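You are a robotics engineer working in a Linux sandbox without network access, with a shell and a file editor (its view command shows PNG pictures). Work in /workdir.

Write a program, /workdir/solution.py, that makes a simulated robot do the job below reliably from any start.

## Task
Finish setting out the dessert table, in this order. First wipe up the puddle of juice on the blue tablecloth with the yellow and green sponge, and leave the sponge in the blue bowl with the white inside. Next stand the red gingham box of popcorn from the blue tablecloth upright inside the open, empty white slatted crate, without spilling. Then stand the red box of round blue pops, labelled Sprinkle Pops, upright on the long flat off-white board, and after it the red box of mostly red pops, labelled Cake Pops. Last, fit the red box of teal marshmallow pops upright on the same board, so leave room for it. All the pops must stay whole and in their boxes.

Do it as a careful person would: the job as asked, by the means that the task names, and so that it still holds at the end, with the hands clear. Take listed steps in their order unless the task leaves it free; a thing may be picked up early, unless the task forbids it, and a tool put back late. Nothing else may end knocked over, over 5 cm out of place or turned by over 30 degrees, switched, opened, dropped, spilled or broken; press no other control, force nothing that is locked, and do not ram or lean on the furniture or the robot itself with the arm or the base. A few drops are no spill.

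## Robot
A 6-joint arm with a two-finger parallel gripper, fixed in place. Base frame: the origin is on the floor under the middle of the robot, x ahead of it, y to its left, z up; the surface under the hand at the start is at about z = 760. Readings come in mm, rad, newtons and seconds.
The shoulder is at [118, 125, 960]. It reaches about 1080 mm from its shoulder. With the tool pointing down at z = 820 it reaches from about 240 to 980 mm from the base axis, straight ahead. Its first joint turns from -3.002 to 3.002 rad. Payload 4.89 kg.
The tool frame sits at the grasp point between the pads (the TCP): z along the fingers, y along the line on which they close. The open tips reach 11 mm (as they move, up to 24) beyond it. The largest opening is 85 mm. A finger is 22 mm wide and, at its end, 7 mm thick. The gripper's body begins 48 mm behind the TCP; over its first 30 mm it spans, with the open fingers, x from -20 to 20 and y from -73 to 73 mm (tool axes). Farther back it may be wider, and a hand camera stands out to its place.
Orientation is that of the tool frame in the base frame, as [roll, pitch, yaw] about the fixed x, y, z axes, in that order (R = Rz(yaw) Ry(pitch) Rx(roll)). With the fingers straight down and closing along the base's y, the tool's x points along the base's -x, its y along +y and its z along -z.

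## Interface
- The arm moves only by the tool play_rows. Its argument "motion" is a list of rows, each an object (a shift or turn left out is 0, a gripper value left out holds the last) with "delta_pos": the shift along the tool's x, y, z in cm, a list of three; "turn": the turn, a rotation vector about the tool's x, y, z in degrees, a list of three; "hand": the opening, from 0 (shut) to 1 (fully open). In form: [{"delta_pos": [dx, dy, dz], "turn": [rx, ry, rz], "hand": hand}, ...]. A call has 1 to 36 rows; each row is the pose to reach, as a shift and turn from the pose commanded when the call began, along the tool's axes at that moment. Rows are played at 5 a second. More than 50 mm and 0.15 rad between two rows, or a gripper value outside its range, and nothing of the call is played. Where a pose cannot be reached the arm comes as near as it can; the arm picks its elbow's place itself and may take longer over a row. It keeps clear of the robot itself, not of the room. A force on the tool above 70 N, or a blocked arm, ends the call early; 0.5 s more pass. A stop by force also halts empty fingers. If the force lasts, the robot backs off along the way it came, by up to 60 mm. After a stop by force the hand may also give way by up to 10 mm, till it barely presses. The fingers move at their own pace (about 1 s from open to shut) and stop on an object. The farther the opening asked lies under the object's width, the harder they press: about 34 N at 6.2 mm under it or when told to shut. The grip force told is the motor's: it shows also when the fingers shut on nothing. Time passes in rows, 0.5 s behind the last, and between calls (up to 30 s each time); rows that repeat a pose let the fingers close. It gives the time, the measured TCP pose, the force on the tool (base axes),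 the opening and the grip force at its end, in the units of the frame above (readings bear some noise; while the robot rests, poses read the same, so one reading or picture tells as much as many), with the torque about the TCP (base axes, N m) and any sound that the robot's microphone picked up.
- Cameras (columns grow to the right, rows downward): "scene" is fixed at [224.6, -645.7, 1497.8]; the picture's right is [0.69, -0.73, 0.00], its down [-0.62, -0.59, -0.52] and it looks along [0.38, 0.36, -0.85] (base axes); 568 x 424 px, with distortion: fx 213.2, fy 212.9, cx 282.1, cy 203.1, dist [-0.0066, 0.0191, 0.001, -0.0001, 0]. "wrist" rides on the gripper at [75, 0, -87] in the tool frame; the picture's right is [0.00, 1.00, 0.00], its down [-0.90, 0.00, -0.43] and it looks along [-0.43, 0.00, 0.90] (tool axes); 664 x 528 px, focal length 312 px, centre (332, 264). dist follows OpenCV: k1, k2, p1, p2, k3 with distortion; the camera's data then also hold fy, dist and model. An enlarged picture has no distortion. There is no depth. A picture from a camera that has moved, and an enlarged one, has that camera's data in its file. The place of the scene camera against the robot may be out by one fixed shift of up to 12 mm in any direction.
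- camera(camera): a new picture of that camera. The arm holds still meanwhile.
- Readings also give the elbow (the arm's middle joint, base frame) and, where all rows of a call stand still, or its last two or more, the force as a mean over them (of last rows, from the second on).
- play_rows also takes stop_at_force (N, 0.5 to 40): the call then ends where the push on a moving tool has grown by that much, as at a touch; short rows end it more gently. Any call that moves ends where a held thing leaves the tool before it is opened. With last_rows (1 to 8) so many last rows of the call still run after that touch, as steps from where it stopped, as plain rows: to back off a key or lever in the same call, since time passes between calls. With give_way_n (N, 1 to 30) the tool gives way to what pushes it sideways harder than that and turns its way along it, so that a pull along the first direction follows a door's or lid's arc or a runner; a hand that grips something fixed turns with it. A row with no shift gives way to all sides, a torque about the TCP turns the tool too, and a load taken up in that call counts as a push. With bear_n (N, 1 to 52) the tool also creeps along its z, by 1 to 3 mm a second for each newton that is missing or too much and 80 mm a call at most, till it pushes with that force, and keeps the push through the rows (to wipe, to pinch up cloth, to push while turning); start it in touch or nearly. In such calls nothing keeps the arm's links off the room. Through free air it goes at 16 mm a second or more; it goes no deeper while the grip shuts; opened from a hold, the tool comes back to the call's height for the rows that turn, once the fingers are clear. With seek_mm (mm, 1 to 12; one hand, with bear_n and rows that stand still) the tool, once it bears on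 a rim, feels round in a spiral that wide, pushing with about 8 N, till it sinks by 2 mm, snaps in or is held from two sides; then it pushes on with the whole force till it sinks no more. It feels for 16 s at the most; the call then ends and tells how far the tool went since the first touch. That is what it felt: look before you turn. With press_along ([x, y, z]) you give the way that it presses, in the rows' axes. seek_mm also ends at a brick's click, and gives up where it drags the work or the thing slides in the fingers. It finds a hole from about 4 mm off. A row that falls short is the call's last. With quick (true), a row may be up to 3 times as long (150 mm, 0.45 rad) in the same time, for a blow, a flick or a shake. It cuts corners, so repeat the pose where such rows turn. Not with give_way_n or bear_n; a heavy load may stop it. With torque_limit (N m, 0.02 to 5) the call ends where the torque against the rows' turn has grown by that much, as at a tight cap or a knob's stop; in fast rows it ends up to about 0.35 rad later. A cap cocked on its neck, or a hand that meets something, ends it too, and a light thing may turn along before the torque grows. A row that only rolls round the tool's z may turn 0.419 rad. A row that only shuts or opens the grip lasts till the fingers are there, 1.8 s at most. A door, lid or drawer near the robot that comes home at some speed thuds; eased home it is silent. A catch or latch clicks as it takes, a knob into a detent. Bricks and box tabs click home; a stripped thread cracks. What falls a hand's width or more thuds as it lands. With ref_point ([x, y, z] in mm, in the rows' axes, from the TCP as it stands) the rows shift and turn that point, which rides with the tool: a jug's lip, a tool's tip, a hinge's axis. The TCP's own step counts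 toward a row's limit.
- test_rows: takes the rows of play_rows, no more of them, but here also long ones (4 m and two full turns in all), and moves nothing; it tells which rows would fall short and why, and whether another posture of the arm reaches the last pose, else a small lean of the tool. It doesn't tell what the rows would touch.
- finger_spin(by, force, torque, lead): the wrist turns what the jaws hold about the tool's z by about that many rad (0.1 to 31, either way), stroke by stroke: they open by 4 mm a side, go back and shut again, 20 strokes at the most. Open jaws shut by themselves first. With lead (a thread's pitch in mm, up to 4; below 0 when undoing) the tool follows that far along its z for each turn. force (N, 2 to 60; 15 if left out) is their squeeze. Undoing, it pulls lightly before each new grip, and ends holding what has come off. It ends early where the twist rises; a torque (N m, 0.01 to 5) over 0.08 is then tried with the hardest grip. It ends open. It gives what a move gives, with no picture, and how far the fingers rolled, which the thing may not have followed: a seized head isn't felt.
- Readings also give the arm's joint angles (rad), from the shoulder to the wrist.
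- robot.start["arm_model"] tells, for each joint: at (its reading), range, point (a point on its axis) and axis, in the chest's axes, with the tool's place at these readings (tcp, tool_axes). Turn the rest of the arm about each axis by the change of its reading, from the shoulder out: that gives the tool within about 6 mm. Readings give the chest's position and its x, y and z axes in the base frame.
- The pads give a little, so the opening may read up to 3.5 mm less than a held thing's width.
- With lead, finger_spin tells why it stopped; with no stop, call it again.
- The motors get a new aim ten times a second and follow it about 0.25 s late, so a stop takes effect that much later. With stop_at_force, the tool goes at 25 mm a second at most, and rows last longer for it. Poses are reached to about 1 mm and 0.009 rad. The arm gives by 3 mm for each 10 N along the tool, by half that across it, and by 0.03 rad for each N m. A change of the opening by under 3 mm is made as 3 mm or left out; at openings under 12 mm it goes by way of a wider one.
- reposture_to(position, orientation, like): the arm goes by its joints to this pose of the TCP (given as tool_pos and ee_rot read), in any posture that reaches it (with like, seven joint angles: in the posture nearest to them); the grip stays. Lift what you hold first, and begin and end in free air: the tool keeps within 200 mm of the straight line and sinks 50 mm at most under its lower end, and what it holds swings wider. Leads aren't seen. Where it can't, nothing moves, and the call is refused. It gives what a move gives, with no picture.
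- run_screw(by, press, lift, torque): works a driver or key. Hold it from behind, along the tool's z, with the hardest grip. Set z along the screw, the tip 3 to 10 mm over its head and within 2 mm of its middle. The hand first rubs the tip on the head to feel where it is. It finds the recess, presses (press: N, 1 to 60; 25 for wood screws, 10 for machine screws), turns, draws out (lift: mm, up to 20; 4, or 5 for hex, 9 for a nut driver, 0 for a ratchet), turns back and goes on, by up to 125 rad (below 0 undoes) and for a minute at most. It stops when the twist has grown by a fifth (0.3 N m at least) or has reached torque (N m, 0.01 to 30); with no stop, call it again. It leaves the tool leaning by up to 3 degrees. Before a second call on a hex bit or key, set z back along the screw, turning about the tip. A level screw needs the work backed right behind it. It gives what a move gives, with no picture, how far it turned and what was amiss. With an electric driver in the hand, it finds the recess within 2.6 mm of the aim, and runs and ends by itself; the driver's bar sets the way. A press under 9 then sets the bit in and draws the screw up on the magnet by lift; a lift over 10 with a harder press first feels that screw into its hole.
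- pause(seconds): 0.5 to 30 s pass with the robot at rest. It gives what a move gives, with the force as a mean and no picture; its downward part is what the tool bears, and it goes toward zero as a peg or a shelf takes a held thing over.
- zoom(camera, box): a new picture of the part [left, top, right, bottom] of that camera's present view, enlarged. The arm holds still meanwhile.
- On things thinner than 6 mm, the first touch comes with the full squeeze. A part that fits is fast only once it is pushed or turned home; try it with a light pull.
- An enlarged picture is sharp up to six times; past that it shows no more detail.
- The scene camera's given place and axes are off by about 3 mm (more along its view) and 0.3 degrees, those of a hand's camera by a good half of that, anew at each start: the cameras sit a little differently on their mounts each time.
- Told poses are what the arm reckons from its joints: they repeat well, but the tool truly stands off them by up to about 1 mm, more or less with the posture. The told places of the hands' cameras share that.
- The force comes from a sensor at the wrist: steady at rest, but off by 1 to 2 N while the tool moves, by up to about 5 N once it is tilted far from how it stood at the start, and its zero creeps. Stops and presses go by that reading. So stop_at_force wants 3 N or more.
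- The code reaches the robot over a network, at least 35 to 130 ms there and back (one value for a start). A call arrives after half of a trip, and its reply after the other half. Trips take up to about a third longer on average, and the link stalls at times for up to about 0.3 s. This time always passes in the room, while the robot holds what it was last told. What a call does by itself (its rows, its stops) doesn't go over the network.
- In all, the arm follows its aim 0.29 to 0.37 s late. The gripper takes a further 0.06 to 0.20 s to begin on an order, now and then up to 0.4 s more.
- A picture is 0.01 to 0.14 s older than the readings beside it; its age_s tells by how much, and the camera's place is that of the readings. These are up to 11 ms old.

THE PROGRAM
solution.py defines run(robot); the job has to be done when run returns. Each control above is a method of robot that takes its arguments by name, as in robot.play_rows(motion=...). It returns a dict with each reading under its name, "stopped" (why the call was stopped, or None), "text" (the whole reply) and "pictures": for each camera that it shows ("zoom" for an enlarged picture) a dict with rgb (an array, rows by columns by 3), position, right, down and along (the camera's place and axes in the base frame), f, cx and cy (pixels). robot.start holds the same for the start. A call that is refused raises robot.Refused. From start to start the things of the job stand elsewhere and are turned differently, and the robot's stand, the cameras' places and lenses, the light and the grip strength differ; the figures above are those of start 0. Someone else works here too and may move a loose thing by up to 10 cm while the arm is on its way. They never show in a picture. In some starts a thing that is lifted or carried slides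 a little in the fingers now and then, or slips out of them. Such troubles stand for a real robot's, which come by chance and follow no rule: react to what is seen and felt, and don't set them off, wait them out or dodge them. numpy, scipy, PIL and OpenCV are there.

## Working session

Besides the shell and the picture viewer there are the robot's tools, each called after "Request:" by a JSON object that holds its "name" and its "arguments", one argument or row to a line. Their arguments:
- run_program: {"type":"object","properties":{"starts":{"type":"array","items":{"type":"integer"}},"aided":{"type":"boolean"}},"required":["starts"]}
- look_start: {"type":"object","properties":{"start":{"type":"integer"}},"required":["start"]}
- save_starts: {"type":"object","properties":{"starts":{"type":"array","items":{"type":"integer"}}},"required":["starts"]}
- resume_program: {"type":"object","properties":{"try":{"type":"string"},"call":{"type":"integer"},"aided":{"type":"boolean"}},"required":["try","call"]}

Start 0 reads:
time: 0.0
tool_pos: [495.1, -53.3, 1166.2]
ee_rot: [3.142, 0.0, 3.141]
ft_force: [0.0, 0.0, 0.0]
torque: [0.0, 0.0, 0.0]
gripper_width: 85.3
gripper_force: 0.1
joint angles: [-0.433, -0.175, 0.0, 1.669, 1.496, 1.571, -0.433]
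elbow: [-4.1, 37.1, 1379.0]
chest position: [-0.1, 0.1, 959.9]
chest axes: [[1.0, 0.0002, 0.0], [-0.0002, 1.0, 0.0], [0.0, 0.0, 1.0]]
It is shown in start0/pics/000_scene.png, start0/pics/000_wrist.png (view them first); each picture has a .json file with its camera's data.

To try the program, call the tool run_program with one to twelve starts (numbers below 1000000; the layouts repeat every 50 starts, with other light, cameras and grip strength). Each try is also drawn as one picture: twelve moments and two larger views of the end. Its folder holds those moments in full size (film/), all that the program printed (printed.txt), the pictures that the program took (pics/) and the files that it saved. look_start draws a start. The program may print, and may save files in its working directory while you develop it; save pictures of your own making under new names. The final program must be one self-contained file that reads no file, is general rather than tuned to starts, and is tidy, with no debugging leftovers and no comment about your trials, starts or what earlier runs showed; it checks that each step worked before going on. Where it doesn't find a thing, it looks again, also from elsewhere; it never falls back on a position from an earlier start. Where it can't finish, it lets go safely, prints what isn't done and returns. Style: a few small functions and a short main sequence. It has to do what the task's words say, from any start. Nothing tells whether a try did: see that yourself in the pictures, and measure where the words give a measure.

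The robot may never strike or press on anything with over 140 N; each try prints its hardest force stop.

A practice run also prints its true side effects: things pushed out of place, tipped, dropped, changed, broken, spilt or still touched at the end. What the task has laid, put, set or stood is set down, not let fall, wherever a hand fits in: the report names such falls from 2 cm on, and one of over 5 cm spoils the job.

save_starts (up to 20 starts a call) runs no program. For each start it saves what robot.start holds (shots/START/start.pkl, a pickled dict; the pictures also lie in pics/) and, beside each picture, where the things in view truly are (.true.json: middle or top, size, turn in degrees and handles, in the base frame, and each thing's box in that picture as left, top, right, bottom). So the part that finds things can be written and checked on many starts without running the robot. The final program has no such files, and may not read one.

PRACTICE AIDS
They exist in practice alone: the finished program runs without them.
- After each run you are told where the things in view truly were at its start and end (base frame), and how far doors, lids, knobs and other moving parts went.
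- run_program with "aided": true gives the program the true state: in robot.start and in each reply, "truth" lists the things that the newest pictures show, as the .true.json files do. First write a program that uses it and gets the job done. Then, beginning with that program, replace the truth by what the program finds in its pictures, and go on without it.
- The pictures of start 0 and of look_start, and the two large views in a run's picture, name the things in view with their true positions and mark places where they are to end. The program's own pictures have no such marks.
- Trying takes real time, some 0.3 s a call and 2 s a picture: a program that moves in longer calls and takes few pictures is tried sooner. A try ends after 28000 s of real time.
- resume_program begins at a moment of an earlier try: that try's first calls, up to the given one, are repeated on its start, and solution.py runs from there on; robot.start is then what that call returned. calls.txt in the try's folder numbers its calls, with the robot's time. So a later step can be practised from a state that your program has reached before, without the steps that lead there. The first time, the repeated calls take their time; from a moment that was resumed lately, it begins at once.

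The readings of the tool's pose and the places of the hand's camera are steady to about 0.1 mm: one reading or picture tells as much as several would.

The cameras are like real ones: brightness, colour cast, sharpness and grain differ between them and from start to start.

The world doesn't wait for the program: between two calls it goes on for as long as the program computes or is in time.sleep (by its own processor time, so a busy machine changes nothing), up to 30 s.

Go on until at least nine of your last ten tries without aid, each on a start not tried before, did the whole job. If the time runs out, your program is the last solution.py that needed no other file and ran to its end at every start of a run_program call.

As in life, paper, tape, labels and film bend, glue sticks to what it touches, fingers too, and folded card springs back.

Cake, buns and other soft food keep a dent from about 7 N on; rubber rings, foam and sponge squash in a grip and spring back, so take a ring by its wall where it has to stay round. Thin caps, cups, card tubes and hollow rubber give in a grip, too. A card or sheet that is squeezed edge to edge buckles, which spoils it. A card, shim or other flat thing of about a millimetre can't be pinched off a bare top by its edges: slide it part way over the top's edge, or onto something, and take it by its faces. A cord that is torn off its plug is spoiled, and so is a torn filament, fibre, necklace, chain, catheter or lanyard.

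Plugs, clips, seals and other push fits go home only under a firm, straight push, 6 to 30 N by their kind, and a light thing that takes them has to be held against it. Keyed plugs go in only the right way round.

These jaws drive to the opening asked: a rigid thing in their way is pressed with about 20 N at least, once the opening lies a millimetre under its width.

```bash
cd /workdir; ls -laR . | head -50; nproc; free -g; python3 -c "import cv2, scipy, numpy; print(cv2.__version__, scipy.__version__, numpy.__version__)"; pip list 2>/dev/null
```

```text
.:
total 16
drwxr-xr-x  4 agent agent 4096 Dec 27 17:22 .
drwxr-xr-x 22 root  root  4096 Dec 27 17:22 ..
drwxr-xr-x  2 agent agent 4096 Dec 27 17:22 pics
drwxr-xr-x  3 agent agent 4096 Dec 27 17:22 start0

./pics:
total 8
drwxr-xr-x 2 agent agent 4096 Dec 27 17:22 .
drwxr-xr-x 4 agent agent 4096 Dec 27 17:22 ..

./start0:
total 12
drwxr-xr-x 3 agent agent 4096 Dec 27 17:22 .
drwxr-xr-x 4 agent agent 4096 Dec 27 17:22 ..
drwxr-xr-x 2 agent agent 4096 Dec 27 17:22 pics

./start0/pics:
total 944
drwxr-xr-x 2 agent agent   4096 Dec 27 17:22 .
drwxr-xr-x 3 agent agent   4096 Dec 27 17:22 ..
-rw-r--r-- 1 agent agent    272 Jan  1  1970 000_scene.json
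-rw-r--r-- 1 agent agent 441925 Jan  1  1970 000_scene.png
-rw-r--r-- 1 agent agent    193 Jan  1  1970 000_wrist.json
-rw-r--r-- 1 agent agent 505630 Jan  1  1970 000_wrist.png
2
               total        used        free      shared  buff/cache   available
Mem:               3           0           3           0           0           3
Swap:              0           0           0
4.12.0 1.16.1 2.3.5
```

View /workdir/start0/pics/000_scene.png

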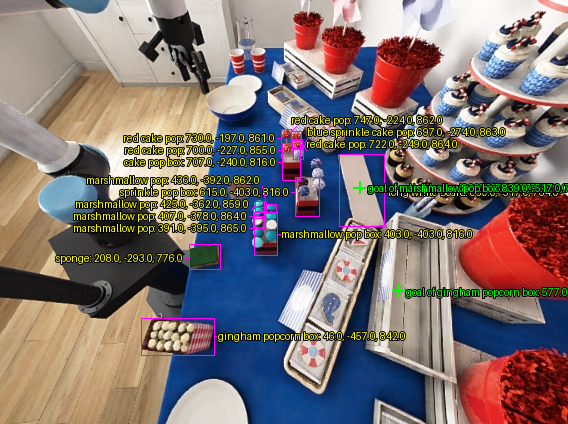

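View /workdir/start0/pics/000_wrist.png

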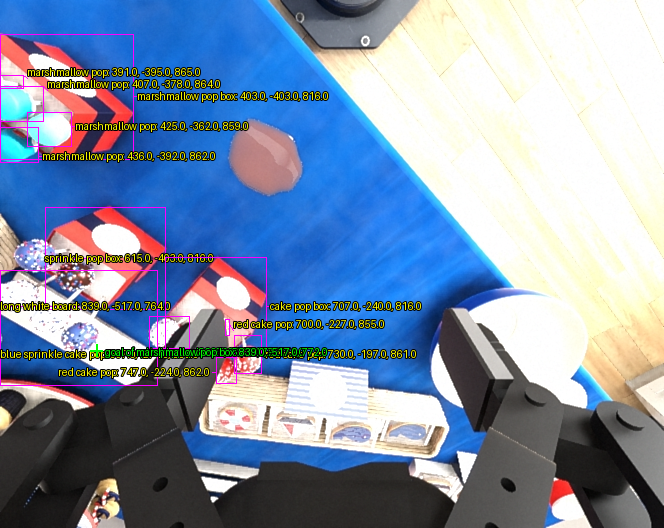

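Request:
{"name": "save_starts", "arguments": {
  "starts": [0,1,2,3,4,5,6,7,8,9,10,11,12,13,14,15,16,17,18,19]
}}

```text
shots/0: start.pkl, pics/000_scene.true.json, pics/000_wrist.true.json
shots/1: start.pkl, pics/000_scene.true.json, pics/000_wrist.true.json
shots/2: start.pkl, pics/000_scene.true.json, pics/000_wrist.true.json
shots/3: start.pkl, pics/000_scene.true.json, pics/000_wrist.true.json
shots/4: start.pkl, pics/000_scene.true.json, pics/000_wrist.true.json
shots/5: start.pkl, pics/000_scene.true.json, pics/000_wrist.true.json
shots/6: start.pkl, pics/000_scene.true.json, pics/000_wrist.true.json
shots/7: start.pkl, pics/000_scene.true.json, pics/000_wrist.true.json
shots/8: start.pkl, pics/000_scene.true.json, pics/000_wrist.true.json
shots/9: start.pkl, pics/000_scene.true.json, pics/000_wrist.true.json
shots/10: start.pkl, pics/000_scene.true.json, pics/000_wrist.true.json
shots/11: start.pkl, pics/000_scene.true.json, pics/000_wrist.true.json
shots/12: start.pkl, pics/000_scene.true.json, pics/000_wrist.true.json
shots/13: start.pkl, pics/000_scene.true.json, pics/000_wrist.true.json
shots/14: start.pkl, pics/000_scene.true.json, pics/000_wrist.true.json
shots/15: start.pkl, pics/000_scene.true.json, pics/000_wrist.true.json
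shots/16: start.pkl, pics/000_scene.true.json, pics/000_wrist.true.json
shots/17: start.pkl, pics/000_scene.true.json, pics/000_wrist.true.json
shots/18: start.pkl, pics/000_scene.true.json, pics/000_wrist.true.json
shots/19: start.pkl, pics/000_scene.true.json, pics/000_wrist.true.json
```

```bash
cd /workdir; cat start0/pics/*.json; ls -R shots | head -30
```

```text
{"position": [224.6, -645.7, 1497.8], "right": [0.6881, -0.7256, 0.0], "down": [-0.6182, -0.5862, -0.5236], "along": [0.38, 0.3603, -0.8519], "f": 213.2, "cx": 282.1, "cy": 203.1, "fy": 212.9, "dist": [-0.0066, 0.0191, 0.001, -0.0001, 0], "model": "radial", "age_s": 0.03}{"position": [420.6, -53.2, 1253.5], "right": [0.0001, 1.0, 0.0007], "down": [0.9031, -0.0004, 0.4293], "along": [0.4293, 0.0006, -0.9031], "f": 311.9, "cx": 332.0, "cy": 264.0, "age_s": 0.036}shots:
0
1
10
11
12
13
14
15
16
17
18
19
2
3
4
5
6
7
8
9

shots/0:
pics
start.pkl

shots/0/pics:
000_scene.json
000_scene.png
000_scene.true.json
```

Request:
{"name": "save_starts", "arguments": {
  "starts": [20,21,22,23,24,25,26,27,28,29,30,31,32,33,34,35,36,37,38,39]
}}

```text
shots/20: start.pkl, pics/000_scene.true.json, pics/000_wrist.true.json
shots/21: start.pkl, pics/000_scene.true.json, pics/000_wrist.true.json
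shots/22: start.pkl, pics/000_scene.true.json, pics/000_wrist.true.json
shots/23: start.pkl, pics/000_scene.true.json, pics/000_wrist.true.json
shots/24: start.pkl, pics/000_scene.true.json, pics/000_wrist.true.json
shots/25: start.pkl, pics/000_scene.true.json, pics/000_wrist.true.json
shots/26: start.pkl, pics/000_scene.true.json, pics/000_wrist.true.json
shots/27: start.pkl, pics/000_scene.true.json, pics/000_wrist.true.json
shots/28: start.pkl, pics/000_scene.true.json, pics/000_wrist.true.json
shots/29: start.pkl, pics/000_scene.true.json, pics/000_wrist.true.json
shots/30: start.pkl, pics/000_scene.true.json, pics/000_wrist.true.json
shots/31: start.pkl, pics/000_scene.true.json, pics/000_wrist.true.json
shots/32: start.pkl, pics/000_scene.true.json, pics/000_wrist.true.json
shots/33: start.pkl, pics/000_scene.true.json, pics/000_wrist.true.json
shots/34: start.pkl, pics/000_scene.true.json, pics/000_wrist.true.json
shots/35: start.pkl, pics/000_scene.true.json, pics/000_wrist.true.json
shots/36: start.pkl, pics/000_scene.true.json, pics/000_wrist.true.json
shots/37: start.pkl, pics/000_scene.true.json, pics/000_wrist.true.json
shots/38: start.pkl, pics/000_scene.true.json, pics/000_wrist.true.json
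shots/39: start.pkl, pics/000_scene.true.json, pics/000_wrist.true.json
```

```bash
cd /workdir; cat shots/0/pics/000_scene.true.json; echo; cat shots/0/pics/000_wrist.true.json; echo; python3 -c "
import pickle
s=pickle.load(open('shots/0/start.pkl','rb'))
for k,v in s.items():
    if k!='pictures': print(k,':',v)
print({k:{a:(b if a!='rgb' else b.shape) for a,b in v.items()} for k,v in s['pictures'].items()})
"
```

```text
{"time_s": 0.0, "things": [{"name": "sponge", "centre": [208.0, -293.0, 776.0], "corners": [[228.0, -343.0, 789.0], [262.0, -293.0, 777.0], [188.0, -243.0, 763.0], [154.0, -292.0, 777.0]], "top_z": 792.0, "box": [189, 244, 220, 269]}, {"name": "gingham popcorn box", "centre": [46.0, -457.0, 842.0], "size": [106.0, 61.0, 165.0], "yaw": -52.0, "tilt": 0, "foot_top_z": [760.0, 925.0], "box": [141, 318, 214, 355]}, {"name": "right popcorn crate", "top": [577.0, -832.0, 766.0], "size": [375.0, 134.0], "yaw": -157.0}, {"name": "sprinkle pop box", "centre": [615.0, -403.0, 816.0], "size": [106.0, 70.0, 112.0], "yaw": -135.0, "tilt": 0, "foot_top_z": [760.0, 872.0], "box": [295, 177, 319, 216]}, {"name": "long white board", "centre": [839.0, -517.0, 764.0], "size": [370.0, 116.0, 9.0], "yaw": -135.0, "tilt": 0, "foot_top_z": [760.0, 769.0], "box": [339, 154, 384, 226]}, {"name": "cake pop box", "centre": [707.0, -240.0, 816.0], "size": [111.0, 70.0, 112.0], "yaw": -135.0, "tilt": 0, "foot_top_z": [760.0, 872.0], "box": [282, 143, 300, 180]}, {"name": "marshmallow pop box", "centre": [403.0, -403.0, 816.0], "size": [111.0, 70.0, 112.0], "yaw": -135.0, "tilt": 0, "foot_top_z": [760.0, 872.0], "box": [254, 212, 277, 255]}, {"name": "red cake pop", "centre": [730.0, -197.0, 861.0], "size": [38.0, 38.0, 137.0], "yaw": -136.0, "tilt": 28, "foot_top_z": [790.0, 932.0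], "box": [281, 129, 291, 143]}, {"name": "red cake pop", "centre": [700.0, -227.0, 855.0], "size": [38.0, 38.0, 110.0], "yaw": -135.0, "tilt": 7, "foot_top_z": [797.0, 912.0], "box": [282, 143, 292, 153]}, {"name": "red cake pop", "centre": [722.0, -249.0, 864.0], "size": [38.0, 38.0, 128.0], "yaw": -135.0, "tilt": 7, "foot_top_z": [797.0, 930.0], "box": [292, 139, 302, 149]}, {"name": "blue sprinkle cake pop", "centre": [697.0, -274.0, 863.0], "size": [38.0, 38.0, 131.0], "yaw": -136.0, "tilt": 15, "foot_top_z": [794.0, 933.0], "box": [293, 148, 303, 159]}, {"name": "marshmallow pop", "centre": [425.0, -362.0, 859.0], "size": [28.0, 28.0, 125.0], "yaw": -136.0, "tilt": 20, "foot_top_z": [794.0, 923.0], "box": [255, 201, 264, 211]}, {"name": "red cake pop", "centre": [747.0, -224.0, 862.0], "size": [38.0, 38.0, 131.0], "yaw": -134.0, "tilt": 18, "foot_top_z": [792.0, 932.0], "box": [291, 131, 301, 140]}, {"name": "marshmallow pop", "centre": [407.0, -378.0, 864.0], "size": [28.0, 28.0, 130.0], "yaw": -135.0, "tilt": 10, "foot_top_z": [797.0, 932.0], "box": [253, 207, 264, 218]}, {"name": "marshmallow pop", "centre": [436.0, -392.0, 862.0], "size": [28.0, 28.0, 128.0], "yaw": -134.0, "tilt": 15, "foot_top_z": [795.0, 928.0], "box": [266, 204, 276, 213]}, {"name": "marshmallow pop", "centre": [391.0, -395.0, 865.0], "size": [28.0, 28.0, 131.0], "yaw": -135.0, "tilt": 6, "foot_top_z": [798.0, 932.0], "box": [253, 216, 264, 228]}]}
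{"time_s": 0.0, "things": [{"name": "sponge", "centre": [208.0, -293.0, 776.0], "corners": [[228.0, -343.0, 789.0], [262.0, -293.0, 777.0], [188.0, -243.0, 763.0], [154.0, -292.0, 777.0]], "top_z": 792.0}, {"name": "gingham popcorn box", "centre": [46.0, -457.0, 842.0], "size": [106.0, 61.0, 165.0], "yaw": -52.0, "tilt": 0, "foot_top_z": [760.0, 925.0]}, {"name": "right popcorn crate", "top": [577.0, -832.0, 766.0], "size": [375.0, 134.0], "yaw": -157.0}, {"name": "sprinkle pop box", "centre": [615.0, -403.0, 816.0], "size": [106.0, 70.0, 112.0], "yaw": -135.0, "tilt": 0, "foot_top_z": [760.0, 872.0], "box": [45, 207, 165, 309]}, {"name": "long white board", "centre": [839.0, -517.0, 764.0], "size": [370.0, 116.0, 9.0], "yaw": -135.0, "tilt": 0, "foot_top_z": [760.0, 769.0], "box": [0, 270, 157, 385]}, {"name": "cake pop box", "centre": [707.0, -240.0, 816.0], "size": [111.0, 70.0, 112.0], "yaw": -135.0, "tilt": 0, "foot_top_z": [760.0, 872.0], "box": [165, 257, 266, 356]}, {"name": "marshmallow pop box", "centre": [403.0, -403.0, 816.0], "size": [111.0, 70.0, 112.0], "yaw": -135.0, "tilt": 0, "foot_top_z": [760.0, 872.0], "box": [0, 34, 133, 159]}, {"name": "red cake pop", "centre": [730.0, -197.0, 861.0], "size": [38.0, 38.0, 137.0], "yaw": -136.0, "tilt": 28, "foot_top_z": [790.0, 932.0], "box": [234, 335, 261, 373]}, {"name": "red cake pop", "centre": [700.0, -227.0, 855.0], "size": [38.0, 38.0, 110.0], "yaw": -135.0, "tilt": 7, "foot_top_z": [797.0, 912.0], "box": [225, 319, 229, 335]}, {"name": "red cake pop", "centre": [722.0, -249.0, 864.0], "size": [38.0, 38.0, 128.0], "yaw": -135.0, "tilt": 7, "foot_top_z": [797.0, 930.0]}, {"name": "blue sprinkle cake pop", "centre": [697.0, -274.0, 863.0], "size": [38.0, 38.0, 131.0], "yaw": -136.0, "tilt": 15, "foot_top_z":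 [794.0, 933.0], "box": [149, 316, 189, 348]}, {"name": "marshmallow pop", "centre": [425.0, -362.0, 859.0], "size": [28.0, 28.0, 125.0], "yaw": -136.0, "tilt": 20, "foot_top_z": [794.0, 923.0], "box": [27, 112, 71, 146]}, {"name": "red cake pop", "centre": [747.0, -224.0, 862.0], "size": [38.0, 38.0, 131.0], "yaw": -134.0, "tilt": 18, "foot_top_z": [792.0, 932.0], "box": [216, 357, 236, 383]}, {"name": "marshmallow pop", "centre": [407.0, -378.0, 864.0], "size": [28.0, 28.0, 130.0], "yaw": -135.0, "tilt": 10, "foot_top_z": [797.0, 932.0], "box": [0, 86, 43, 121]}, {"name": "marshmallow pop", "centre": [436.0, -392.0, 862.0], "size": [28.0, 28.0, 128.0], "yaw": -134.0, "tilt": 15, "foot_top_z": [795.0, 928.0], "box": [0, 127, 38, 162]}, {"name": "marshmallow pop", "centre": [391.0, -395.0, 865.0], "size": [28.0, 28.0, 131.0], "yaw": -135.0, "tilt": 6, "foot_top_z": [798.0, 932.0], "box": [0, 75, 23, 88]}]}
stopped : None
text : time: 0.0
tool_pos: [495.1, -53.3, 1166.2]
ee_rot: [3.142, 0.0, 3.141]
ft_force: [0.0, 0.0, 0.0]
torque: [0.0, 0.0, 0.0]
gripper_width: 85.3
gripper_force: 0.1
joint angles: [-0.433, -0.175, 0.0, 1.669, 1.496, 1.571, -0.433]
elbow: [-4.1, 37.1, 1379.0]
chest position: [-0.1, 0.1, 959.9]
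chest axes: [[1.0, 0.0002, 0.0], [-0.0002, 1.0, 0.0], [0.0, 0.0, 1.0]]
time : 0.0
tool_pos : [495.1, -53.3, 1166.2]
ee_rot : [3.142, 0.0, 3.141]
ft_force : [0.0, 0.0, 0.0]
torque : [0.0, 0.0, 0.0]
gripper_width : 85.3
gripper_force : 0.1
joint angles : [-0.433, -0.175, 0.0, 1.669, 1.496, 1.571, -0.433]
elbow : [-4.1, 37.1, 1379.0]
chest position : [-0.1, 0.1, 959.9]
chest axes : [[1.0, 0.0002, 0.0], [-0.0002, 1.0, 0.0], [0.0, 0.0, 1.0]]
arm_model : {'at': [-0.43267, -0.17401, 0.0, 1.66906, 1.49487, 1.57097, -0.43267], 'range': [[-2.96706, 2.96706], [-1.65806, 1.95477], [0.0, 0.0], [0.03491, 2.86234], [-1.15192, 4.76475], [-2.96706, 2.96706], [-3.05433, 3.05433]], 'point': [[60.0, 0.0, 0.0], [117.9, 125.3, 0.0], [117.9, 125.3, 0.0], [-3.8, 37.2, 418.6], [351.0, -126.7, 448.2], [404.3, -11.4, 448.2], [495.0, -53.3, 348.2]], 'axis': [[0.0, 0.0, 1.0], [0.4193, 0.9079, 0.0], [0.0, 0.0, 0.0], [0.4193, 0.9079, 0.0], [-0.4193, -0.9079, 0.0], [-0.9079, 0.4193, 0.0003], [-0.0003, 0.0, -1.0]], 'slides': [False, False, False, False, False, False, False], 'tcp': [495.0, -53.3, 206.1], 'tool_axes': [[-1.0, 0.0, 0.0003], [0.0, 1.0, 0.0], [-0.0003, 0.0, -1.0]]}
{'scene': {'position': array([ 224.6, -645.7, 1497.8]), 'right': array([ 0.6881, -0.7256,  0.    ]), 'down': array([-0.6182, -0.5862, -0.5236]), 'along': array([ 0.38  ,  0.3603, -0.8519]), 'f': 213.2, 'cx': 282.1, 'cy': 203.1, 'fy': 212.9, 'dist': array([-0.0066,  0.0191,  0.001 , -0.0001,  0.    ]), 'model': 'radial', 'age_s': 0.03, 'rgb': (424, 568, 3)}, 'wrist': {'position': array([ 420.6,  -53.2, 1253.5]), 'right': array([1.e-04, 1.e+00, 7.e-04]), 'down': array([ 9.031e-01, -4.000e-04,  4.293e-01]), 'along': array([ 4.293e-01,  6.000e-04, -9.031e-01]), 'f': 311.9, 'cx': 332.0, 'cy': 264.0, 'age_s': 0.036, 'rgb': (528, 664, 3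)}}
```

Request:
{"name": "save_starts", "arguments": {
  "starts": [40,41,42,43,44,45,46,47,48,49]
}}

```text
shots/40: start.pkl, pics/000_scene.true.json, pics/000_wrist.true.json
shots/41: start.pkl, pics/000_scene.true.json, pics/000_wrist.true.json
shots/42: start.pkl, pics/000_scene.true.json, pics/000_wrist.true.json
shots/43: start.pkl, pics/000_scene.true.json, pics/000_wrist.true.json
shots/44: start.pkl, pics/000_scene.true.json, pics/000_wrist.true.json
shots/45: start.pkl, pics/000_scene.true.json, pics/000_wrist.true.json
shots/46: start.pkl, pics/000_scene.true.json, pics/000_wrist.true.json
shots/47: start.pkl, pics/000_scene.true.json, pics/000_wrist.true.json
shots/48: start.pkl, pics/000_scene.true.json, pics/000_wrist.true.json
shots/49: start.pkl, pics/000_scene.true.json, pics/000_wrist.true.json
```

```bash
cd /workdir; mkdir -p v; cat > t_list.py <<'E'
import json,pickle,glob,numpy as np
for i in range(50):
    try: s=pickle.load(open(f'shots/{i}/start.pkl','rb'))
    except: continue
    T={}
    for c in ('scene','wrist'):
        for t in json.load(open(f'shots/{i}/pics/000_{c}.true.json'))['things']:
            T.setdefault(t['name'],t)
    out=f"{i:2d} tcp{np.round(s['tool_pos']).astype(int).tolist()} cam{np.round(s['pictures']['scene']['position']).astype(int).tolist()} "
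    for n,t in sorted(T.items()):
        if n.endswith(' pop'): continue
        c=t.get('centre',t.get('top'))
        out+=f" | {n[:8]} {int(c[0])},{int(c[1])},{int(c[2])} {t.get('yaw','')}"
    print(out)
E
python3 t_list.py
```

```text
 0 tcp[495, -53, 1166] cam[225, -646, 1498]  | cake pop 707,-240,816 -135.0 | gingham  46,-457,842 -52.0 | long whi 839,-517,764 -135.0 | marshmal 403,-403,816 -135.0 | right po 577,-832,766 -157.0 | sponge 208,-293,776  | sprinkle 615,-403,816 -135.0
 1 tcp[567, -169, 1152] cam[57, -648, 1498]  | cake pop 707,-240,816 -135.0 | gingham  71,-494,842 117.0 | long whi 839,-517,764 -135.0 | marshmal 403,-403,816 -135.0 | right po 577,-832,766 -157.0 | spare bo 617,43,768 -38.0 | sponge 290,-344,776  | sprinkle 615,-403,816 -135.0
 2 tcp[528, 96, 1077] cam[53, -644, 1498]  | cake pop 707,-240,816 -135.0 | gingham  115,-542,842 -148.0 | long whi 839,-517,764 -135.0 | marshmal 403,-403,816 -135.0 | right po 577,-832,766 -157.0 | serving  691,128,810 140.0 | spare bo 691,128,768 140.0 | sponge 277,-317,776  | sprinkle 615,-403,816 -135.0
 3 tcp[538, -160, 1137] cam[397, 492, 1500]  | cake pop 743,-205,816 -135.0 | gingham  211,-300,842 -38.0 | long whi 874,-482,764 -135.0 | marshmal 438,-368,816 -135.0 | spare bo 699,116,768 44.0 | sponge 385,-204,776  | sprinkle 651,-368,816 -135.0
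 4 tcp[369, -328, 1159] cam[59, -500, 1340]  | cake pop 743,-276,816 -135.0 | gingham  290,-342,842 -123.0 | long whi 874,-553,764 -135.0 | marshmal 439,-438,816 -135.0 | spare bo 721,28,768 -135.0 | sponge 415,-238,776  | sprinkle 651,-438,816 -135.0
 5 tcp[371, -230, 1149] cam[58, -648, 1340]  | cake pop 743,-205,816 -135.0 | gingham  108,-439,842 -60.0 | long whi 874,-482,764 -135.0 | marshmal 438,-368,816 -135.0 | spare bo 648,88,768 -45.0 | sponge 262,-352,776  | sprinkle 651,-368,816 -135.0
 6 tcp[535, -242, 1106] cam[228, -501, 1339]  | cake pop 707,-311,816 -135.0 | gingham  286,-472,842 -139.0 | long whi 839,-588,764 -135.0 | marshmal 403,-474,816 -135.0 | spare bo 686,-7,768 -135.0 | sponge 407,-337,776  | sprinkle 615,-474,816 -135.0
 7 tcp[186, -396, 1120] cam[56, -647, 1338]  | cake pop 743,-276,816 -135.0 | gingham  79,-472,842 12.0 | long whi 874,-553,764 -135.0 | marshmal 439,-438,816 -135.0 | sponge 269,-288,776  | sprinkle 651,-438,816 -135.0
 8 tcp[340, -446, 1179] cam[56, -648, 1338]  | cake pop 672,-276,816 -135.0 | gingham  28,-471,842 -129.0 | long whi 803,-553,764 -135.0 | marshmal 368,-438,816 -135.0 | spare bo 583,-3,768 -135.0 | sponge 272,-265,776  | sprinkle 580,-438,816 -135.0
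 9 tcp[592, 104, 1139] cam[57, -646, 1499]  | cake pop 707,-240,816 -135.0 | gingham  180,-455,842 -46.0 | long whi 839,-517,764 -135.0 | marshmal 403,-403,816 -135.0 | right po 577,-832,766 -157.0 | serving  658,91,810 -142.0 | spare bo 658,91,768 -142.0 | sponge 274,-392,776  | sprinkle 615,-403,816 -135.0
10 tcp[540, -118, 1170] cam[59, -500, 1340]  | cake pop 707,-240,816 -135.0 | gingham  172,-422,842 -141.0 | long whi 839,-517,764 -135.0 | marshmal 403,-403,816 -135.0 | spare bo 686,64,768 -135.0 | sponge 330,-153,776  | sprinkle 615,-403,816 -135.0
11 tcp[555, 78, 1156] cam[59, -500, 1340]  | cake pop 707,-240,816 -135.0 | gingham  228,-518,842 175.0 | long whi 839,-517,764 -135.0 | marshmal 403,-403,816 -135.0 | serving  711,140,810 128.0 | spare bo 711,140,768 128.0 | sponge 267,-280,776  | sprinkle 615,-403,816 -135.0
12 tcp[225, -542, 1111] cam[401, -496, 1497]  | cake pop 742,-276,816 -135.0 | gingham  182,-561,842 -2.0 | long whi 874,-553,764 -135.0 | marshmal 438,-438,816 -135.0 | spare bo 618,-28,768 -44.0 | sponge 331,-252,776  | sprinkle 651,-438,816 -135.0
13 tcp[572, -179, 1130] cam[400, 493, 1498]  | cake pop 743,-205,816 -135.0 | gingham  212,-502,842 34.0 | long whi 874,-482,764 -135.0 | marshmal 438,-368,816 -135.0 | spare bo 721,99,768 -135.0 | sponge 303,-246,776  | sprinkle 651,-368,816 -135.0
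14 tcp[156, -554, 1164] cam[396, -498, 1497]  | cake pop 707,-240,816 -135.0 | gingham  28,-476,842 -25.0 | long whi 839,-517,764 -135.0 | marshmal 403,-403,816 -135.0 | right po 577,-832,766 -157.0 | spare bo 677,117,768 -39.0 | sponge 360,-258,776  | sprinkle 615,-403,816 -135.0 | wrapped  253,-729,831 -164.0
15 tcp[406, -442, 1100] cam[397, 491, 1500]  | cake pop 743,-276,816 -135.0 | gingham  306,-398,842 -51.0 | long whi 874,-553,764 -135.0 | marshmal 439,-438,816 -135.0 | spare bo 721,28,768 -135.0 | sponge 513,-332,776  | sprinkle 651,-438,816 -135.0
16 tcp[560, -222, 1137] cam[58, -500, 1339]  | cake pop 707,-240,816 -135.0 | gingham  129,-353,842 -51.0 | long whi 839,-517,764 -135.0 | marshmal 403,-403,816 -135.0 | spare bo 686,64,768 -135.0 | sponge 383,-92,776  | sprinkle 615,-403,816 -135.0
17 tcp[271, -423, 1110] cam[225, -647, 1497]  | cake pop 707,-240,816 -135.0 | gingham  187,-535,842 -149.0 | long whi 839,-518,764 -135.0 | marshmal 403,-403,816 -135.0 | right po 576,-833,766 -157.0 | spare bo 603,26,768 128.0 | sponge 210,-323,776  | sprinkle 615,-403,816 -135.0
18 tcp[495, -97, 1178] cam[223, 643, 1499]  | cake pop 670,380,816 -90.0 | gingham  342,-260,842 74.0 | long whi 959,277,764 -90.0 | marshmal 570,50,816 -90.0 | spare bo 422,647,768 -88.0 | sponge 453,60,776  | sprinkle 720,200,816 -90.0
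19 tcp[101, -444, 1124] cam[56, -648, 1498]  | cake pop 707,-240,816 -135.0 | gingham  97,-497,842 -8.0 | long whi 839,-517,764 -135.0 | marshmal 403,-403,816 -135.0 | right po 577,-832,766 -157.0 | spare bo 674,87,768 51.0 | sponge 263,-335,776  | sprinkle 615,-403,816 -135.0
20 tcp[159, -565, 1077] cam[399, -500, 1496]  | cake pop 672,-276,816 -135.0 | gingham  94,-465,842 -138.0 | long whi 803,-553,764 -135.0 | marshmal 368,-438,816 -135.0 | spare bo 651,28,768 -135.0 | sponge 283,-353,776  | sprinkle 580,-438,816 -135.0 | striped  300,-659,799 -166.0 | wrapped  218,-764,831 -164.0
21 tcp[437, -296, 1087] cam[58, -500, 1339]  | cake pop 707,-240,816 -135.0 | gingham  123,-406,842 122.0 | long whi 839,-517,764 -135.0 | marshmal 403,-403,816 -135.0 | spare bo 686,64,768 -135.0 | sponge 271,-327,776  | sprinkle 615,-403,816 -135.0
22 tcp[554, 86, 1138] cam[57, -648, 1338]  | cake pop 743,-276,816 -135.0 | gingham  76,-551,842 138.0 | long whi 874,-553,764 -135.0 | marshmal 439,-438,816 -135.0 | serving  721,28,810 -135.0 | spare bo 721,28,768 -135.0 | sponge 361,-267,776  | sprinkle 651,-438,816 -135.0
23 tcp[101, -451, 1089] cam[56, -650, 1498]  | cake pop 707,-240,816 -135.0 | gingham  57,-487,842 43.0 | long whi 839,-517,764 -135.0 | marshmal 403,-403,816 -135.0 | right po 577,-832,766 -157.0 | spare bo 625,38,768 -50.0 | sponge 321,-192,776  | sprinkle 615,-403,816 -135.0
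24 tcp[559, -42, 1140] cam[403, 493, 1499]  | cake pop 778,-240,816 -135.0 | gingham  279,-392,842 -71.0 | long whi 909,-517,764 -135.0 | marshmal 474,-403,816 -135.0 | spare bo 773,122,768 141.0 | sponge 325,-253,776  | sprinkle 686,-403,816 -135.0
25 tcp[452, -249, 1146] cam[56, -646, 1498]  | cake pop 707,-240,816 -135.0 | gingham  198,-355,842 -174.0 | long whi 839,-517,764 -135.0 | marshmal 403,-403,816 -135.0 | right po 577,-832,766 -157.0 | spare bo 614,52,768 -137.0 | sponge 348,-303,776  | sprinkle 615,-403,816 -135.0
26 tcp[304, -323, 1100] cam[223, -648, 1337]  | cake pop 672,-276,816 -135.0 | gingham  84,-578,842 -142.0 | long whi 803,-553,764 -135.0 | marshmal 368,-438,816 -135.0 | sponge 111,-380,776  | sprinkle 580,-438,816 -135.0
27 tcp[470, -264, 1095] cam[397, 492, 1500]  | cake pop 672,-276,816 -135.0 | gingham  84,-455,842 -100.0 | long whi 803,-553,764 -135.0 | marshmal 368,-438,816 -135.0 | spare bo 651,28,768 -135.0 | sponge 470,-336,776  | sprinkle 580,-438,816 -135.0
28 tcp[222, -541, 1137] cam[400, -498, 1496]  | cake pop 707,-240,816 -135.0 | gingham  98,-414,842 116.0 | long whi 839,-518,764 -135.0 | marshmal 403,-403,816 -135.0 | right po 576,-833,766 -157.0 | spare bo 615,34,768 -135.0 | sponge 479,-296,776  | sprinkle 615,-403,816 -135.0
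29 tcp[438, -405, 1099] cam[59, -650, 1340]  | cake pop 778,-240,816 -135.0 | gingham  192,-501,842 109.0 | long whi 909,-517,764 -135.0 | marshmal 474,-403,816 -135.0 | sponge 350,-317,776  | sprinkle 686,-403,816 -135.0
30 tcp[568, -198, 1174] cam[57, -500, 1499]  | cake pop 672,-276,816 -135.0 | gingham  194,-556,842 -84.0 | long whi 803,-553,764 -135.0 | marshmal 368,-438,816 -135.0 | spare bo 690,122,768 -145.0 | sponge 173,-375,776  | sprinkle 580,-438,816 -135.0
31 tcp[546, -126, 1116] cam[225, -648, 1337]  | cake pop 672,-276,816 -135.0 | gingham  162,-470,842 81.0 | long whi 803,-553,764 -135.0 | marshmal 368,-438,816 -135.0 | serving  651,28,810 -135.0 | spare bo 651,28,768 -135.0 | sponge 271,-227,776  | sprinkle 580,-438,816 -135.0
32 tcp[553, 94, 1141] cam[57, -645, 1500]  | cake pop 778,-240,816 -135.0 | gingham  307,-482,842 157.0 | long whi 909,-517,764 -135.0 | marshmal 474,-403,816 -135.0 | serving  752,108,810 -35.0 | spare bo 752,108,768 -35.0 | sponge 364,-311,776  | sprinkle 686,-403,816 -135.0
33 tcp[558, 57, 1153] cam[58, -500, 1339]  | cake pop 707,-240,816 -135.0 | gingham  138,-523,842 -49.0 | long whi 839,-518,764 -135.0 | marshmal 403,-403,816 -135.0 | serving  686,64,810 -135.0 | spare bo 686,64,768 -135.0 | sponge 264,-325,776  | sprinkle 615,-403,816 -135.0
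34 tcp[547, -125, 1104] cam[58, -502, 1339]  | cake pop 743,-205,816 -135.0 | gingham  137,-515,842 -178.0 | long whi 874,-482,764 -135.0 | marshmal 438,-368,816 -135.0 | spare bo 694,105,768 50.0 | sponge 295,-368,776  | sprinkle 651,-368,816 -135.0
35 tcp[515, -223, 1109] cam[225, -499, 1337]  | cake pop 707,-240,816 -135.0 | gingham  113,-401,842 -67.0 | long whi 839,-517,764 -135.0 | marshmal 403,-403,816 -135.0 | spare bo 723,145,768 50.0 | sponge 196,-292,776  | sprinkle 615,-403,816 -135.0
36 tcp[263, -518, 1149] cam[401, -647, 1496]  | cake pop 672,-276,816 -135.0 | gingham  168,-539,842 -33.0 | long whi 803,-553,764 -135.0 | marshmal 368,-438,816 -135.0 | right po 541,-868,766 -157.0 | spare bo 666,93,768 -49.0 | sponge 332,-240,776  | sprinkle 580,-438,816 -135.0
37 tcp[328, -327, 1148] cam[226, -646, 1338]  | cake pop 778,-240,816 -135.0 | gingham  158,-448,842 68.0 | long whi 909,-517,764 -135.0 | marshmal 474,-403,816 -135.0 | sponge 373,-201,776  | sprinkle 686,-403,816 -135.0
38 tcp[452, -235, 1105] cam[402, -647, 1496]  | cake pop 707,-240,816 -135.0 | gingham  115,-480,842 -166.0 | long whi 839,-517,764 -135.0 | marshmal 403,-403,816 -135.0 | right po 577,-832,766 -157.0 | spare bo 618,34,768 -134.0 | sponge 360,-203,776  | sprinkle 615,-403,816 -135.0
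39 tcp[434, -244, 1095] cam[402, -647, 1496]  | cake pop 707,-240,816 -135.0 | gingham  91,-552,842 152.0 | long whi 839,-517,764 -135.0 | marshmal 403,-403,816 -135.0 | right po 577,-832,766 -157.0 | spare bo 689,115,768 -129.0 | sponge 262,-472,776  | sprinkle 615,-403,816 -135.0
40 tcp[555, -77, 1168] cam[403, 490, 1342]  | cake pop 743,-205,816 -135.0 | gingham  108,-478,842 -6.0 | long whi 874,-482,764 -135.0 | marshmal 438,-368,816 -135.0 | spare bo 725,166,768 -136.0 | sponge 380,-144,776  | sprinkle 651,-368,816 -135.0
41 tcp[526, -194, 1180] cam[402, -498, 1496]  | cake pop 672,-276,816 -135.0 | gingham  136,-452,842 180.0 | long whi 803,-553,764 -135.0 | marshmal 368,-438,816 -135.0 | spare bo 651,28,768 -135.0 | sponge 299,-221,776  | sprinkle 580,-438,816 -135.0
42 tcp[257, -383, 1114] cam[400, -647, 1496]  | cake pop 672,-276,816 -135.0 | gingham  37,-505,842 -49.0 | long whi 803,-553,764 -135.0 | marshmal 368,-438,816 -135.0 | right po 541,-868,766 -157.0 | spare bo 651,28,768 -135.0 | sponge 196,-292,776  | sprinkle 580,-438,816 -135.0
43 tcp[450, -324, 1171] cam[56, -646, 1499]  | cake pop 743,-205,816 -135.0 | gingham  204,-508,842 -153.0 | long whi 874,-482,764 -135.0 | marshmal 438,-368,816 -135.0 | right po 612,-797,766 -157.0 | spare bo 703,133,768 42.0 | sponge 180,-378,776  | sprinkle 651,-368,816 -135.0
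44 tcp[483, -284, 1137] cam[56, -497, 1498]  | cake pop 778,-170,816 -135.0 | gingham  282,-469,842 109.0 | long whi 909,-447,764 -135.0 | marshmal 474,-332,816 -135.0 | sponge 296,-244,776  | sprinkle 686,-332,816 -135.0
45 tcp[356, -311, 1098] cam[57, -499, 1339]  | cake pop 707,-311,816 -135.0 | gingham  207,-492,842 105.0 | long whi 839,-588,764 -135.0 | marshmal 403,-474,816 -135.0 | sponge 297,-263,776  | sprinkle 615,-474,816 -135.0
46 tcp[375, -245, 1143] cam[398, 492, 1499]  | cake pop 743,-205,816 -135.0 | gingham  204,-398,842 164.0 | long whi 874,-482,764 -135.0 | marshmal 438,-368,816 -135.0 | spare bo 721,99,768 -135.0 | sponge 302,-299,776  | sprinkle 651,-368,816 -135.0
47 tcp[311, -539, 1098] cam[58, -649, 1339]  | cake pop 672,-276,816 -135.0 | gingham  173,-506,842 -61.0 | long whi 803,-553,764 -135.0 | marshmal 368,-438,816 -135.0 | sponge 224,-358,776  | sprinkle 580,-438,816 -135.0
48 tcp[545, -291, 1135] cam[55, -645, 1498]  | cake pop 743,-205,816 -135.0 | gingham  140,-479,842 98.0 | long whi 874,-482,764 -135.0 | marshmal 438,-368,816 -135.0 | right po 612,-797,766 -157.0 | spare bo 707,116,768 -47.0 | sponge 233,-298,776  | sprinkle 651,-368,816 -135.0
49 tcp[421, -379, 1081] cam[56, -501, 1338]  | cake pop 707,-240,816 -135.0 | gingham  108,-542,842 87.0 | long whi 839,-518,764 -135.0 | marshmal 403,-403,816 -135.0 | sponge 137,-366,776  | sprinkle 615,-403,816 -135.0
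```

```bash
cd /workdir; cat > t_mont.py <<'E'
import sys,cv2,numpy as np
def mont(paths,out,cols=3,scale=1.0):
    ims=[cv2.imread(p) for p in paths]
    ims=[cv2.resize(i,None,fx=scale,fy=scale,interpolation=cv2.INTER_AREA if scale<1 else cv2.INTER_CUBIC) for i in ims]
    h=max(i.shape[0] for i in ims); w=max(i.shape[1] for i in ims)
    rows=(len(ims)+cols-1)//cols
    M=np.zeros((rows*h,cols*w,3),np.uint8)
    for k,i in enumerate(ims):
        r,c=divmod(k,cols); M[r*h:r*h+i.shape[0],c*w:c*w+i.shape[1]]=i
        cv2.putText(M,'/'.join(paths[k].split('/')[-3::2]),(c*w+3,r*h+14),0,0.45,(0,255,255),1)
    cv2.imwrite(out,M)
if __name__=='__main__':
    mont(sys.argv[4:],sys.argv[1],int(sys.argv[2]),float(sys.argv[3]))
E
python3 t_mont.py v/a.png 3 1 $(for i in 1 2 3 4 12 14 18 20 40; do echo shots/$i/pics/000_scene.png; done)
```

```text
(no output)
```

View /workdir/v/a.png

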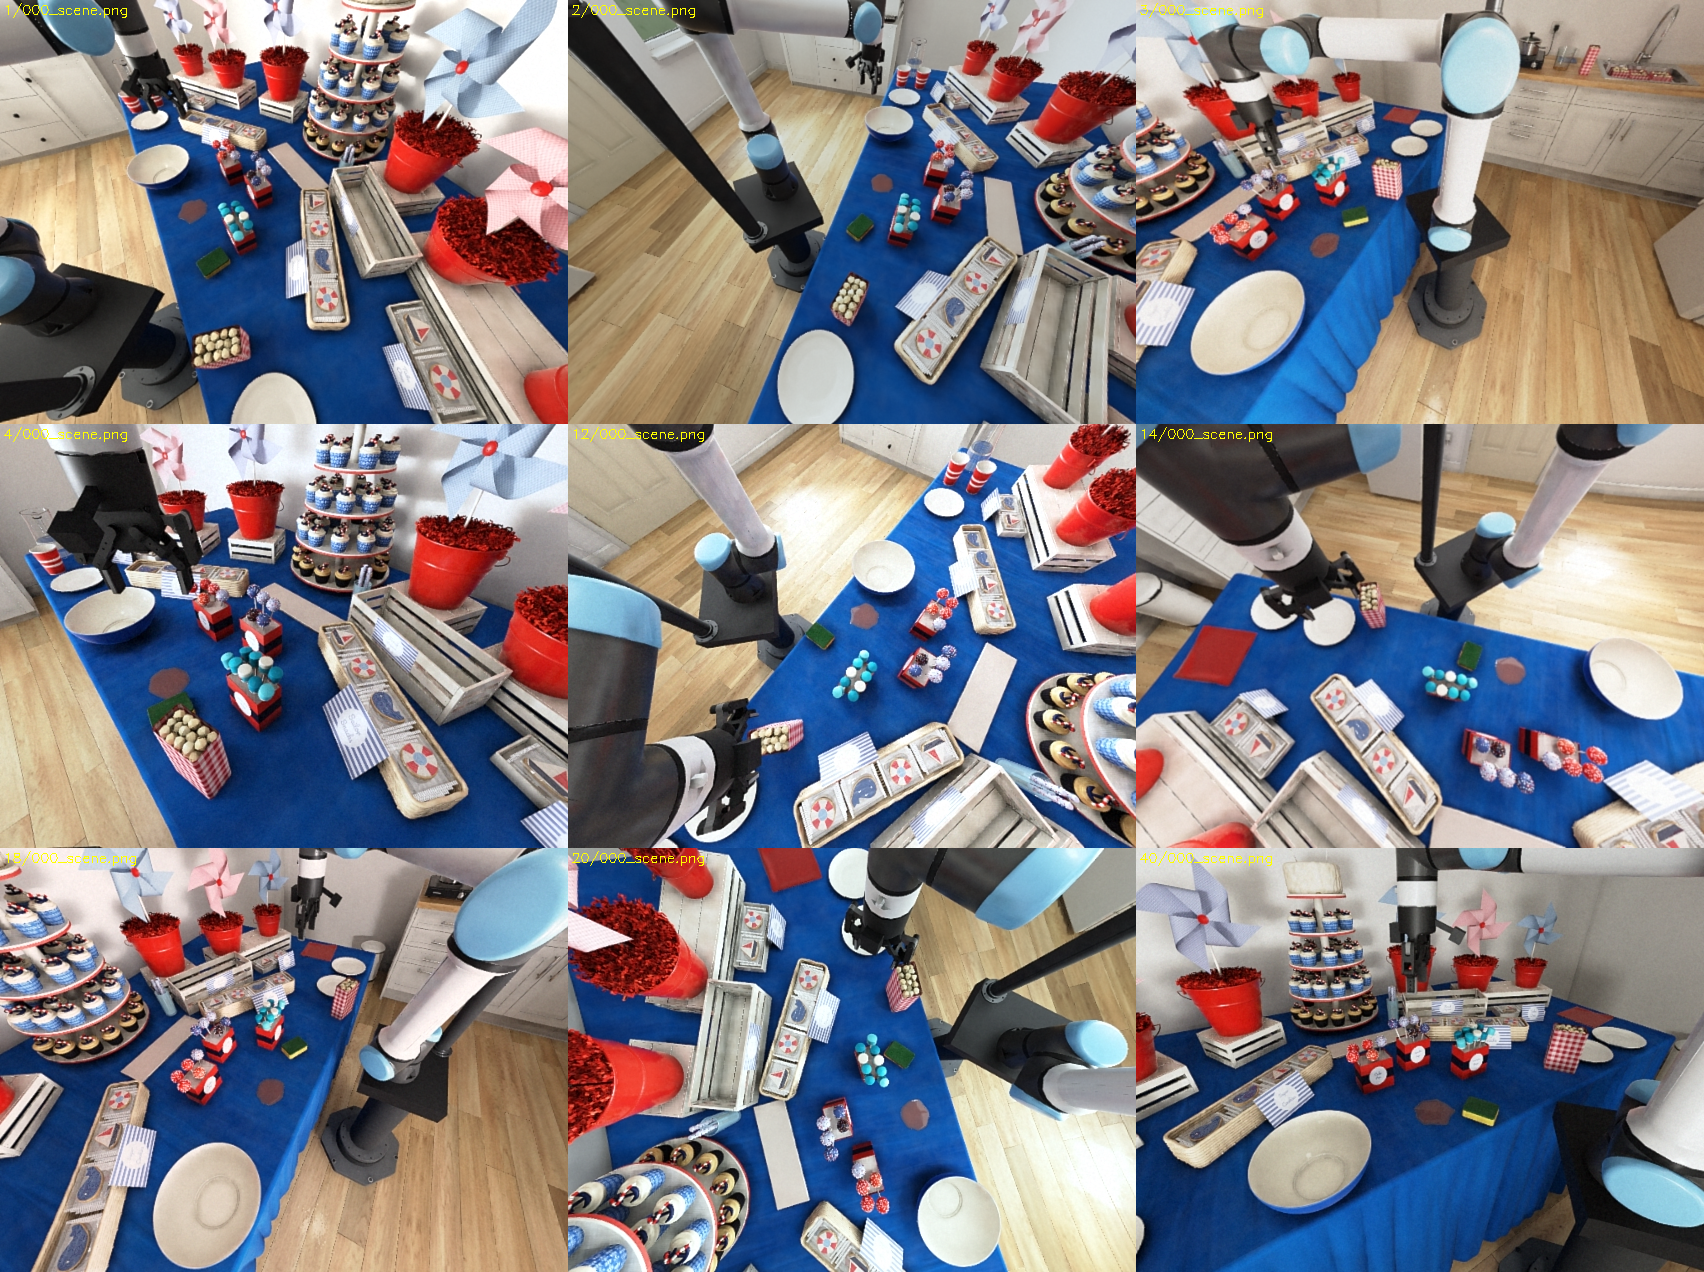

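Request:
{"name": "look_start", "arguments": {
  "start": 14
}}

```text
time: 0.0
tool_pos: [155.6, -553.6, 1164.0]
ee_rot: [-3.142, 0.0, 3.141]
ft_force: [0.0, 0.0, 0.0]
torque: [0.0, 0.0, 0.0]
gripper_width: 85.0
gripper_force: 0.0
joint angles: [-1.641, 0.129, 0.0, 1.379, 1.508, 1.571, -1.642]
elbow: [62.9, -54.9, 1380.8]
chest position: [-0.0, -0.2, 960.1]
chest axes: [[1.0, 0.0002, 0.0], [-0.0002, 1.0, 0.0], [0.0, 0.0, 1.0]]
pictures: runs/004_start14/pics/000_scene.png, runs/004_start14/pics/000_wrist.png
```

```bash
cd /workdir; python3 t_mont.py v/a.png 2 1.5 runs/004_start14/pics/000_scene.png runs/004_start14/pics/000_wrist.png; python3 - <<'E'
import json
seen={}
for i in range(50):
    for c in ('scene','wrist'):
        for t in json.load(open(f'shots/{i}/pics/000_{c}.true.json'))['things']:
            if t['name'] not in seen or t['name'] in('sponge',) and c=='scene' and i<8:
                print(i,t)
            seen[t['name']]=1
E
```

```text
0 {'name': 'sponge', 'centre': [208.0, -293.0, 776.0], 'corners': [[228.0, -343.0, 789.0], [262.0, -293.0, 777.0], [188.0, -243.0, 763.0], [154.0, -292.0, 777.0]], 'top_z': 792.0, 'box': [189, 244, 220, 269]}
0 {'name': 'gingham popcorn box', 'centre': [46.0, -457.0, 842.0], 'size': [106.0, 61.0, 165.0], 'yaw': -52.0, 'tilt': 0, 'foot_top_z': [760.0, 925.0], 'box': [141, 318, 214, 355]}
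0 {'name': 'right popcorn crate', 'top': [577.0, -832.0, 766.0], 'size': [375.0, 134.0], 'yaw': -157.0}
0 {'name': 'sprinkle pop box', 'centre': [615.0, -403.0, 816.0], 'size': [106.0, 70.0, 112.0], 'yaw': -135.0, 'tilt': 0, 'foot_top_z': [760.0, 872.0], 'box': [295, 177, 319, 216]}
0 {'name': 'long white board', 'centre': [839.0, -517.0, 764.0], 'size': [370.0, 116.0, 9.0], 'yaw': -135.0, 'tilt': 0, 'foot_top_z': [760.0, 769.0], 'box': [339, 154, 384, 226]}
0 {'name': 'cake pop box', 'centre': [707.0, -240.0, 816.0], 'size': [111.0, 70.0, 112.0], 'yaw': -135.0, 'tilt': 0, 'foot_top_z': [760.0, 872.0], 'box': [282, 143, 300, 180]}
0 {'name': 'marshmallow pop box', 'centre': [403.0, -403.0, 816.0], 'size': [111.0, 70.0, 112.0], 'yaw': -135.0, 'tilt': 0, 'foot_top_z': [760.0, 872.0], 'box': [254, 212, 277, 255]}
0 {'name': 'red cake pop', 'centre': [730.0, -197.0, 861.0], 'size': [38.0, 38.0, 137.0], 'yaw': -136.0, 'tilt': 28, 'foot_top_z': [790.0, 932.0], 'box': [281, 129, 291, 143]}
0 {'name': 'blue sprinkle cake pop', 'centre': [697.0, -274.0, 863.0], 'size': [38.0, 38.0, 131.0], 'yaw': -136.0, 'tilt': 15, 'foot_top_z': [794.0, 933.0], 'box': [293, 148, 303, 159]}
0 {'name': 'marshmallow pop', 'centre': [425.0, -362.0, 859.0], 'size': [28.0, 28.0, 125.0], 'yaw': -136.0, 'tilt': 20, 'foot_top_z': [794.0, 923.0], 'box': [255, 201, 264, 211]}
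1 {'name': 'sponge', 'centre': [290.0, -344.0, 776.0], 'corners': [[309.0, -394.0, 789.0], [344.0, -346.0, 763.0], [271.0, -293.0, 763.0], [236.0, -341.0, 763.0]], 'top_z': 792.0, 'box': [196, 247, 231, 279]}
1 {'name': 'spare bowl', 'top': [617.0, 43.0, 768.0], 'size': [88.0, 88.0], 'yaw': -38.0}
1 {'name': 'chocolate cake pop', 'centre': [609.0, -389.0, 860.0], 'size': [38.0, 38.0, 120.0], 'yaw': -135.0, 'tilt': 6, 'foot_top_z': [797.0, 922.0], 'box': [246, 170, 256, 181]}
2 {'name': 'sponge', 'centre': [277.0, -317.0, 776.0], 'corners': [[329.0, -330.0, 789.0], [308.0, -274.0, 763.0], [224.0, -305.0, 763.0], [245.0, -361.0, 777.0]], 'top_z': 792.0, 'box': [279, 214, 305, 241]}
2 {'name': 'serving bowl', 'centre': [691.0, 128.0, 810.0], 'size': [250.0, 246.0, 100.0], 'yaw': 140.0, 'tilt': 0, 'foot_top_z': [760.0, 860.0], 'box': [297, 106, 345, 143]}
3 {'name': 'sponge', 'centre': [385.0, -204.0, 776.0], 'corners': [[428.0, -236.0, 789.0], [431.0, -176.0, 763.0], [342.0, -171.0, 763.0], [338.0, -231.0, 763.0]], 'top_z': 792.0, 'box': [206, 206, 232, 226]}
4 {'name': 'sponge', 'centre': [415.0, -238.0, 776.0], 'corners': [[465.0, -259.0, 763.0], [415.0, -184.0, 777.0], [365.0, -218.0, 763.0], [415.0, -292.0, 763.0]], 'top_z': 792.0, 'box': [147, 268, 196, 304]}
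5 {'name': 'sponge', 'centre': [262.0, -352.0, 776.0], 'corners': [[307.0, -381.0, 763.0], [271.0, -299.0, 763.0], [216.0, -323.0, 763.0], [252.0, -405.0, 789.0]], 'top_z': 792.0, 'box': [185, 258, 222, 287]}
6 {'name': 'sponge', 'centre': [407.0, -337.0, 776.0], 'corners': [[408.0, -390.0, 763.0], [457.0, -315.0, 763.0], [406.0, -283.0, 763.0], [358.0, -358.0, 777.0]], 'top_z': 792.0, 'box': [184, 283, 229, 323]}
7 {'name': 'sponge', 'centre': [269.0, -288.0, 776.0], 'corners': [[315.0, -316.0, 789.0], [313.0, -256.0, 763.0], [224.0, -260.0, 763.0], [226.0, -319.0, 777.0]], 'top_z': 792.0, 'box': [159, 204, 204, 248]}
14 {'name': 'wrapped lifebuoy biscuit', 'centre': [253.0, -729.0, 831.0], 'size': [104.0, 80.0, 18.0], 'yaw': -164.0, 'tilt': 0, 'foot_top_z': [822.0, 840.0], 'box': [179, 255, 220, 298]}
20 {'name': 'striped menu card', 'centre': [300.0, -659.0, 799.0], 'size': [175.0, 100.0, 1.0], 'yaw': -166.0, 'tilt': 51, 'foot_top_z': [760.0, 838.0], 'box': [238, 139, 271, 195]}
```

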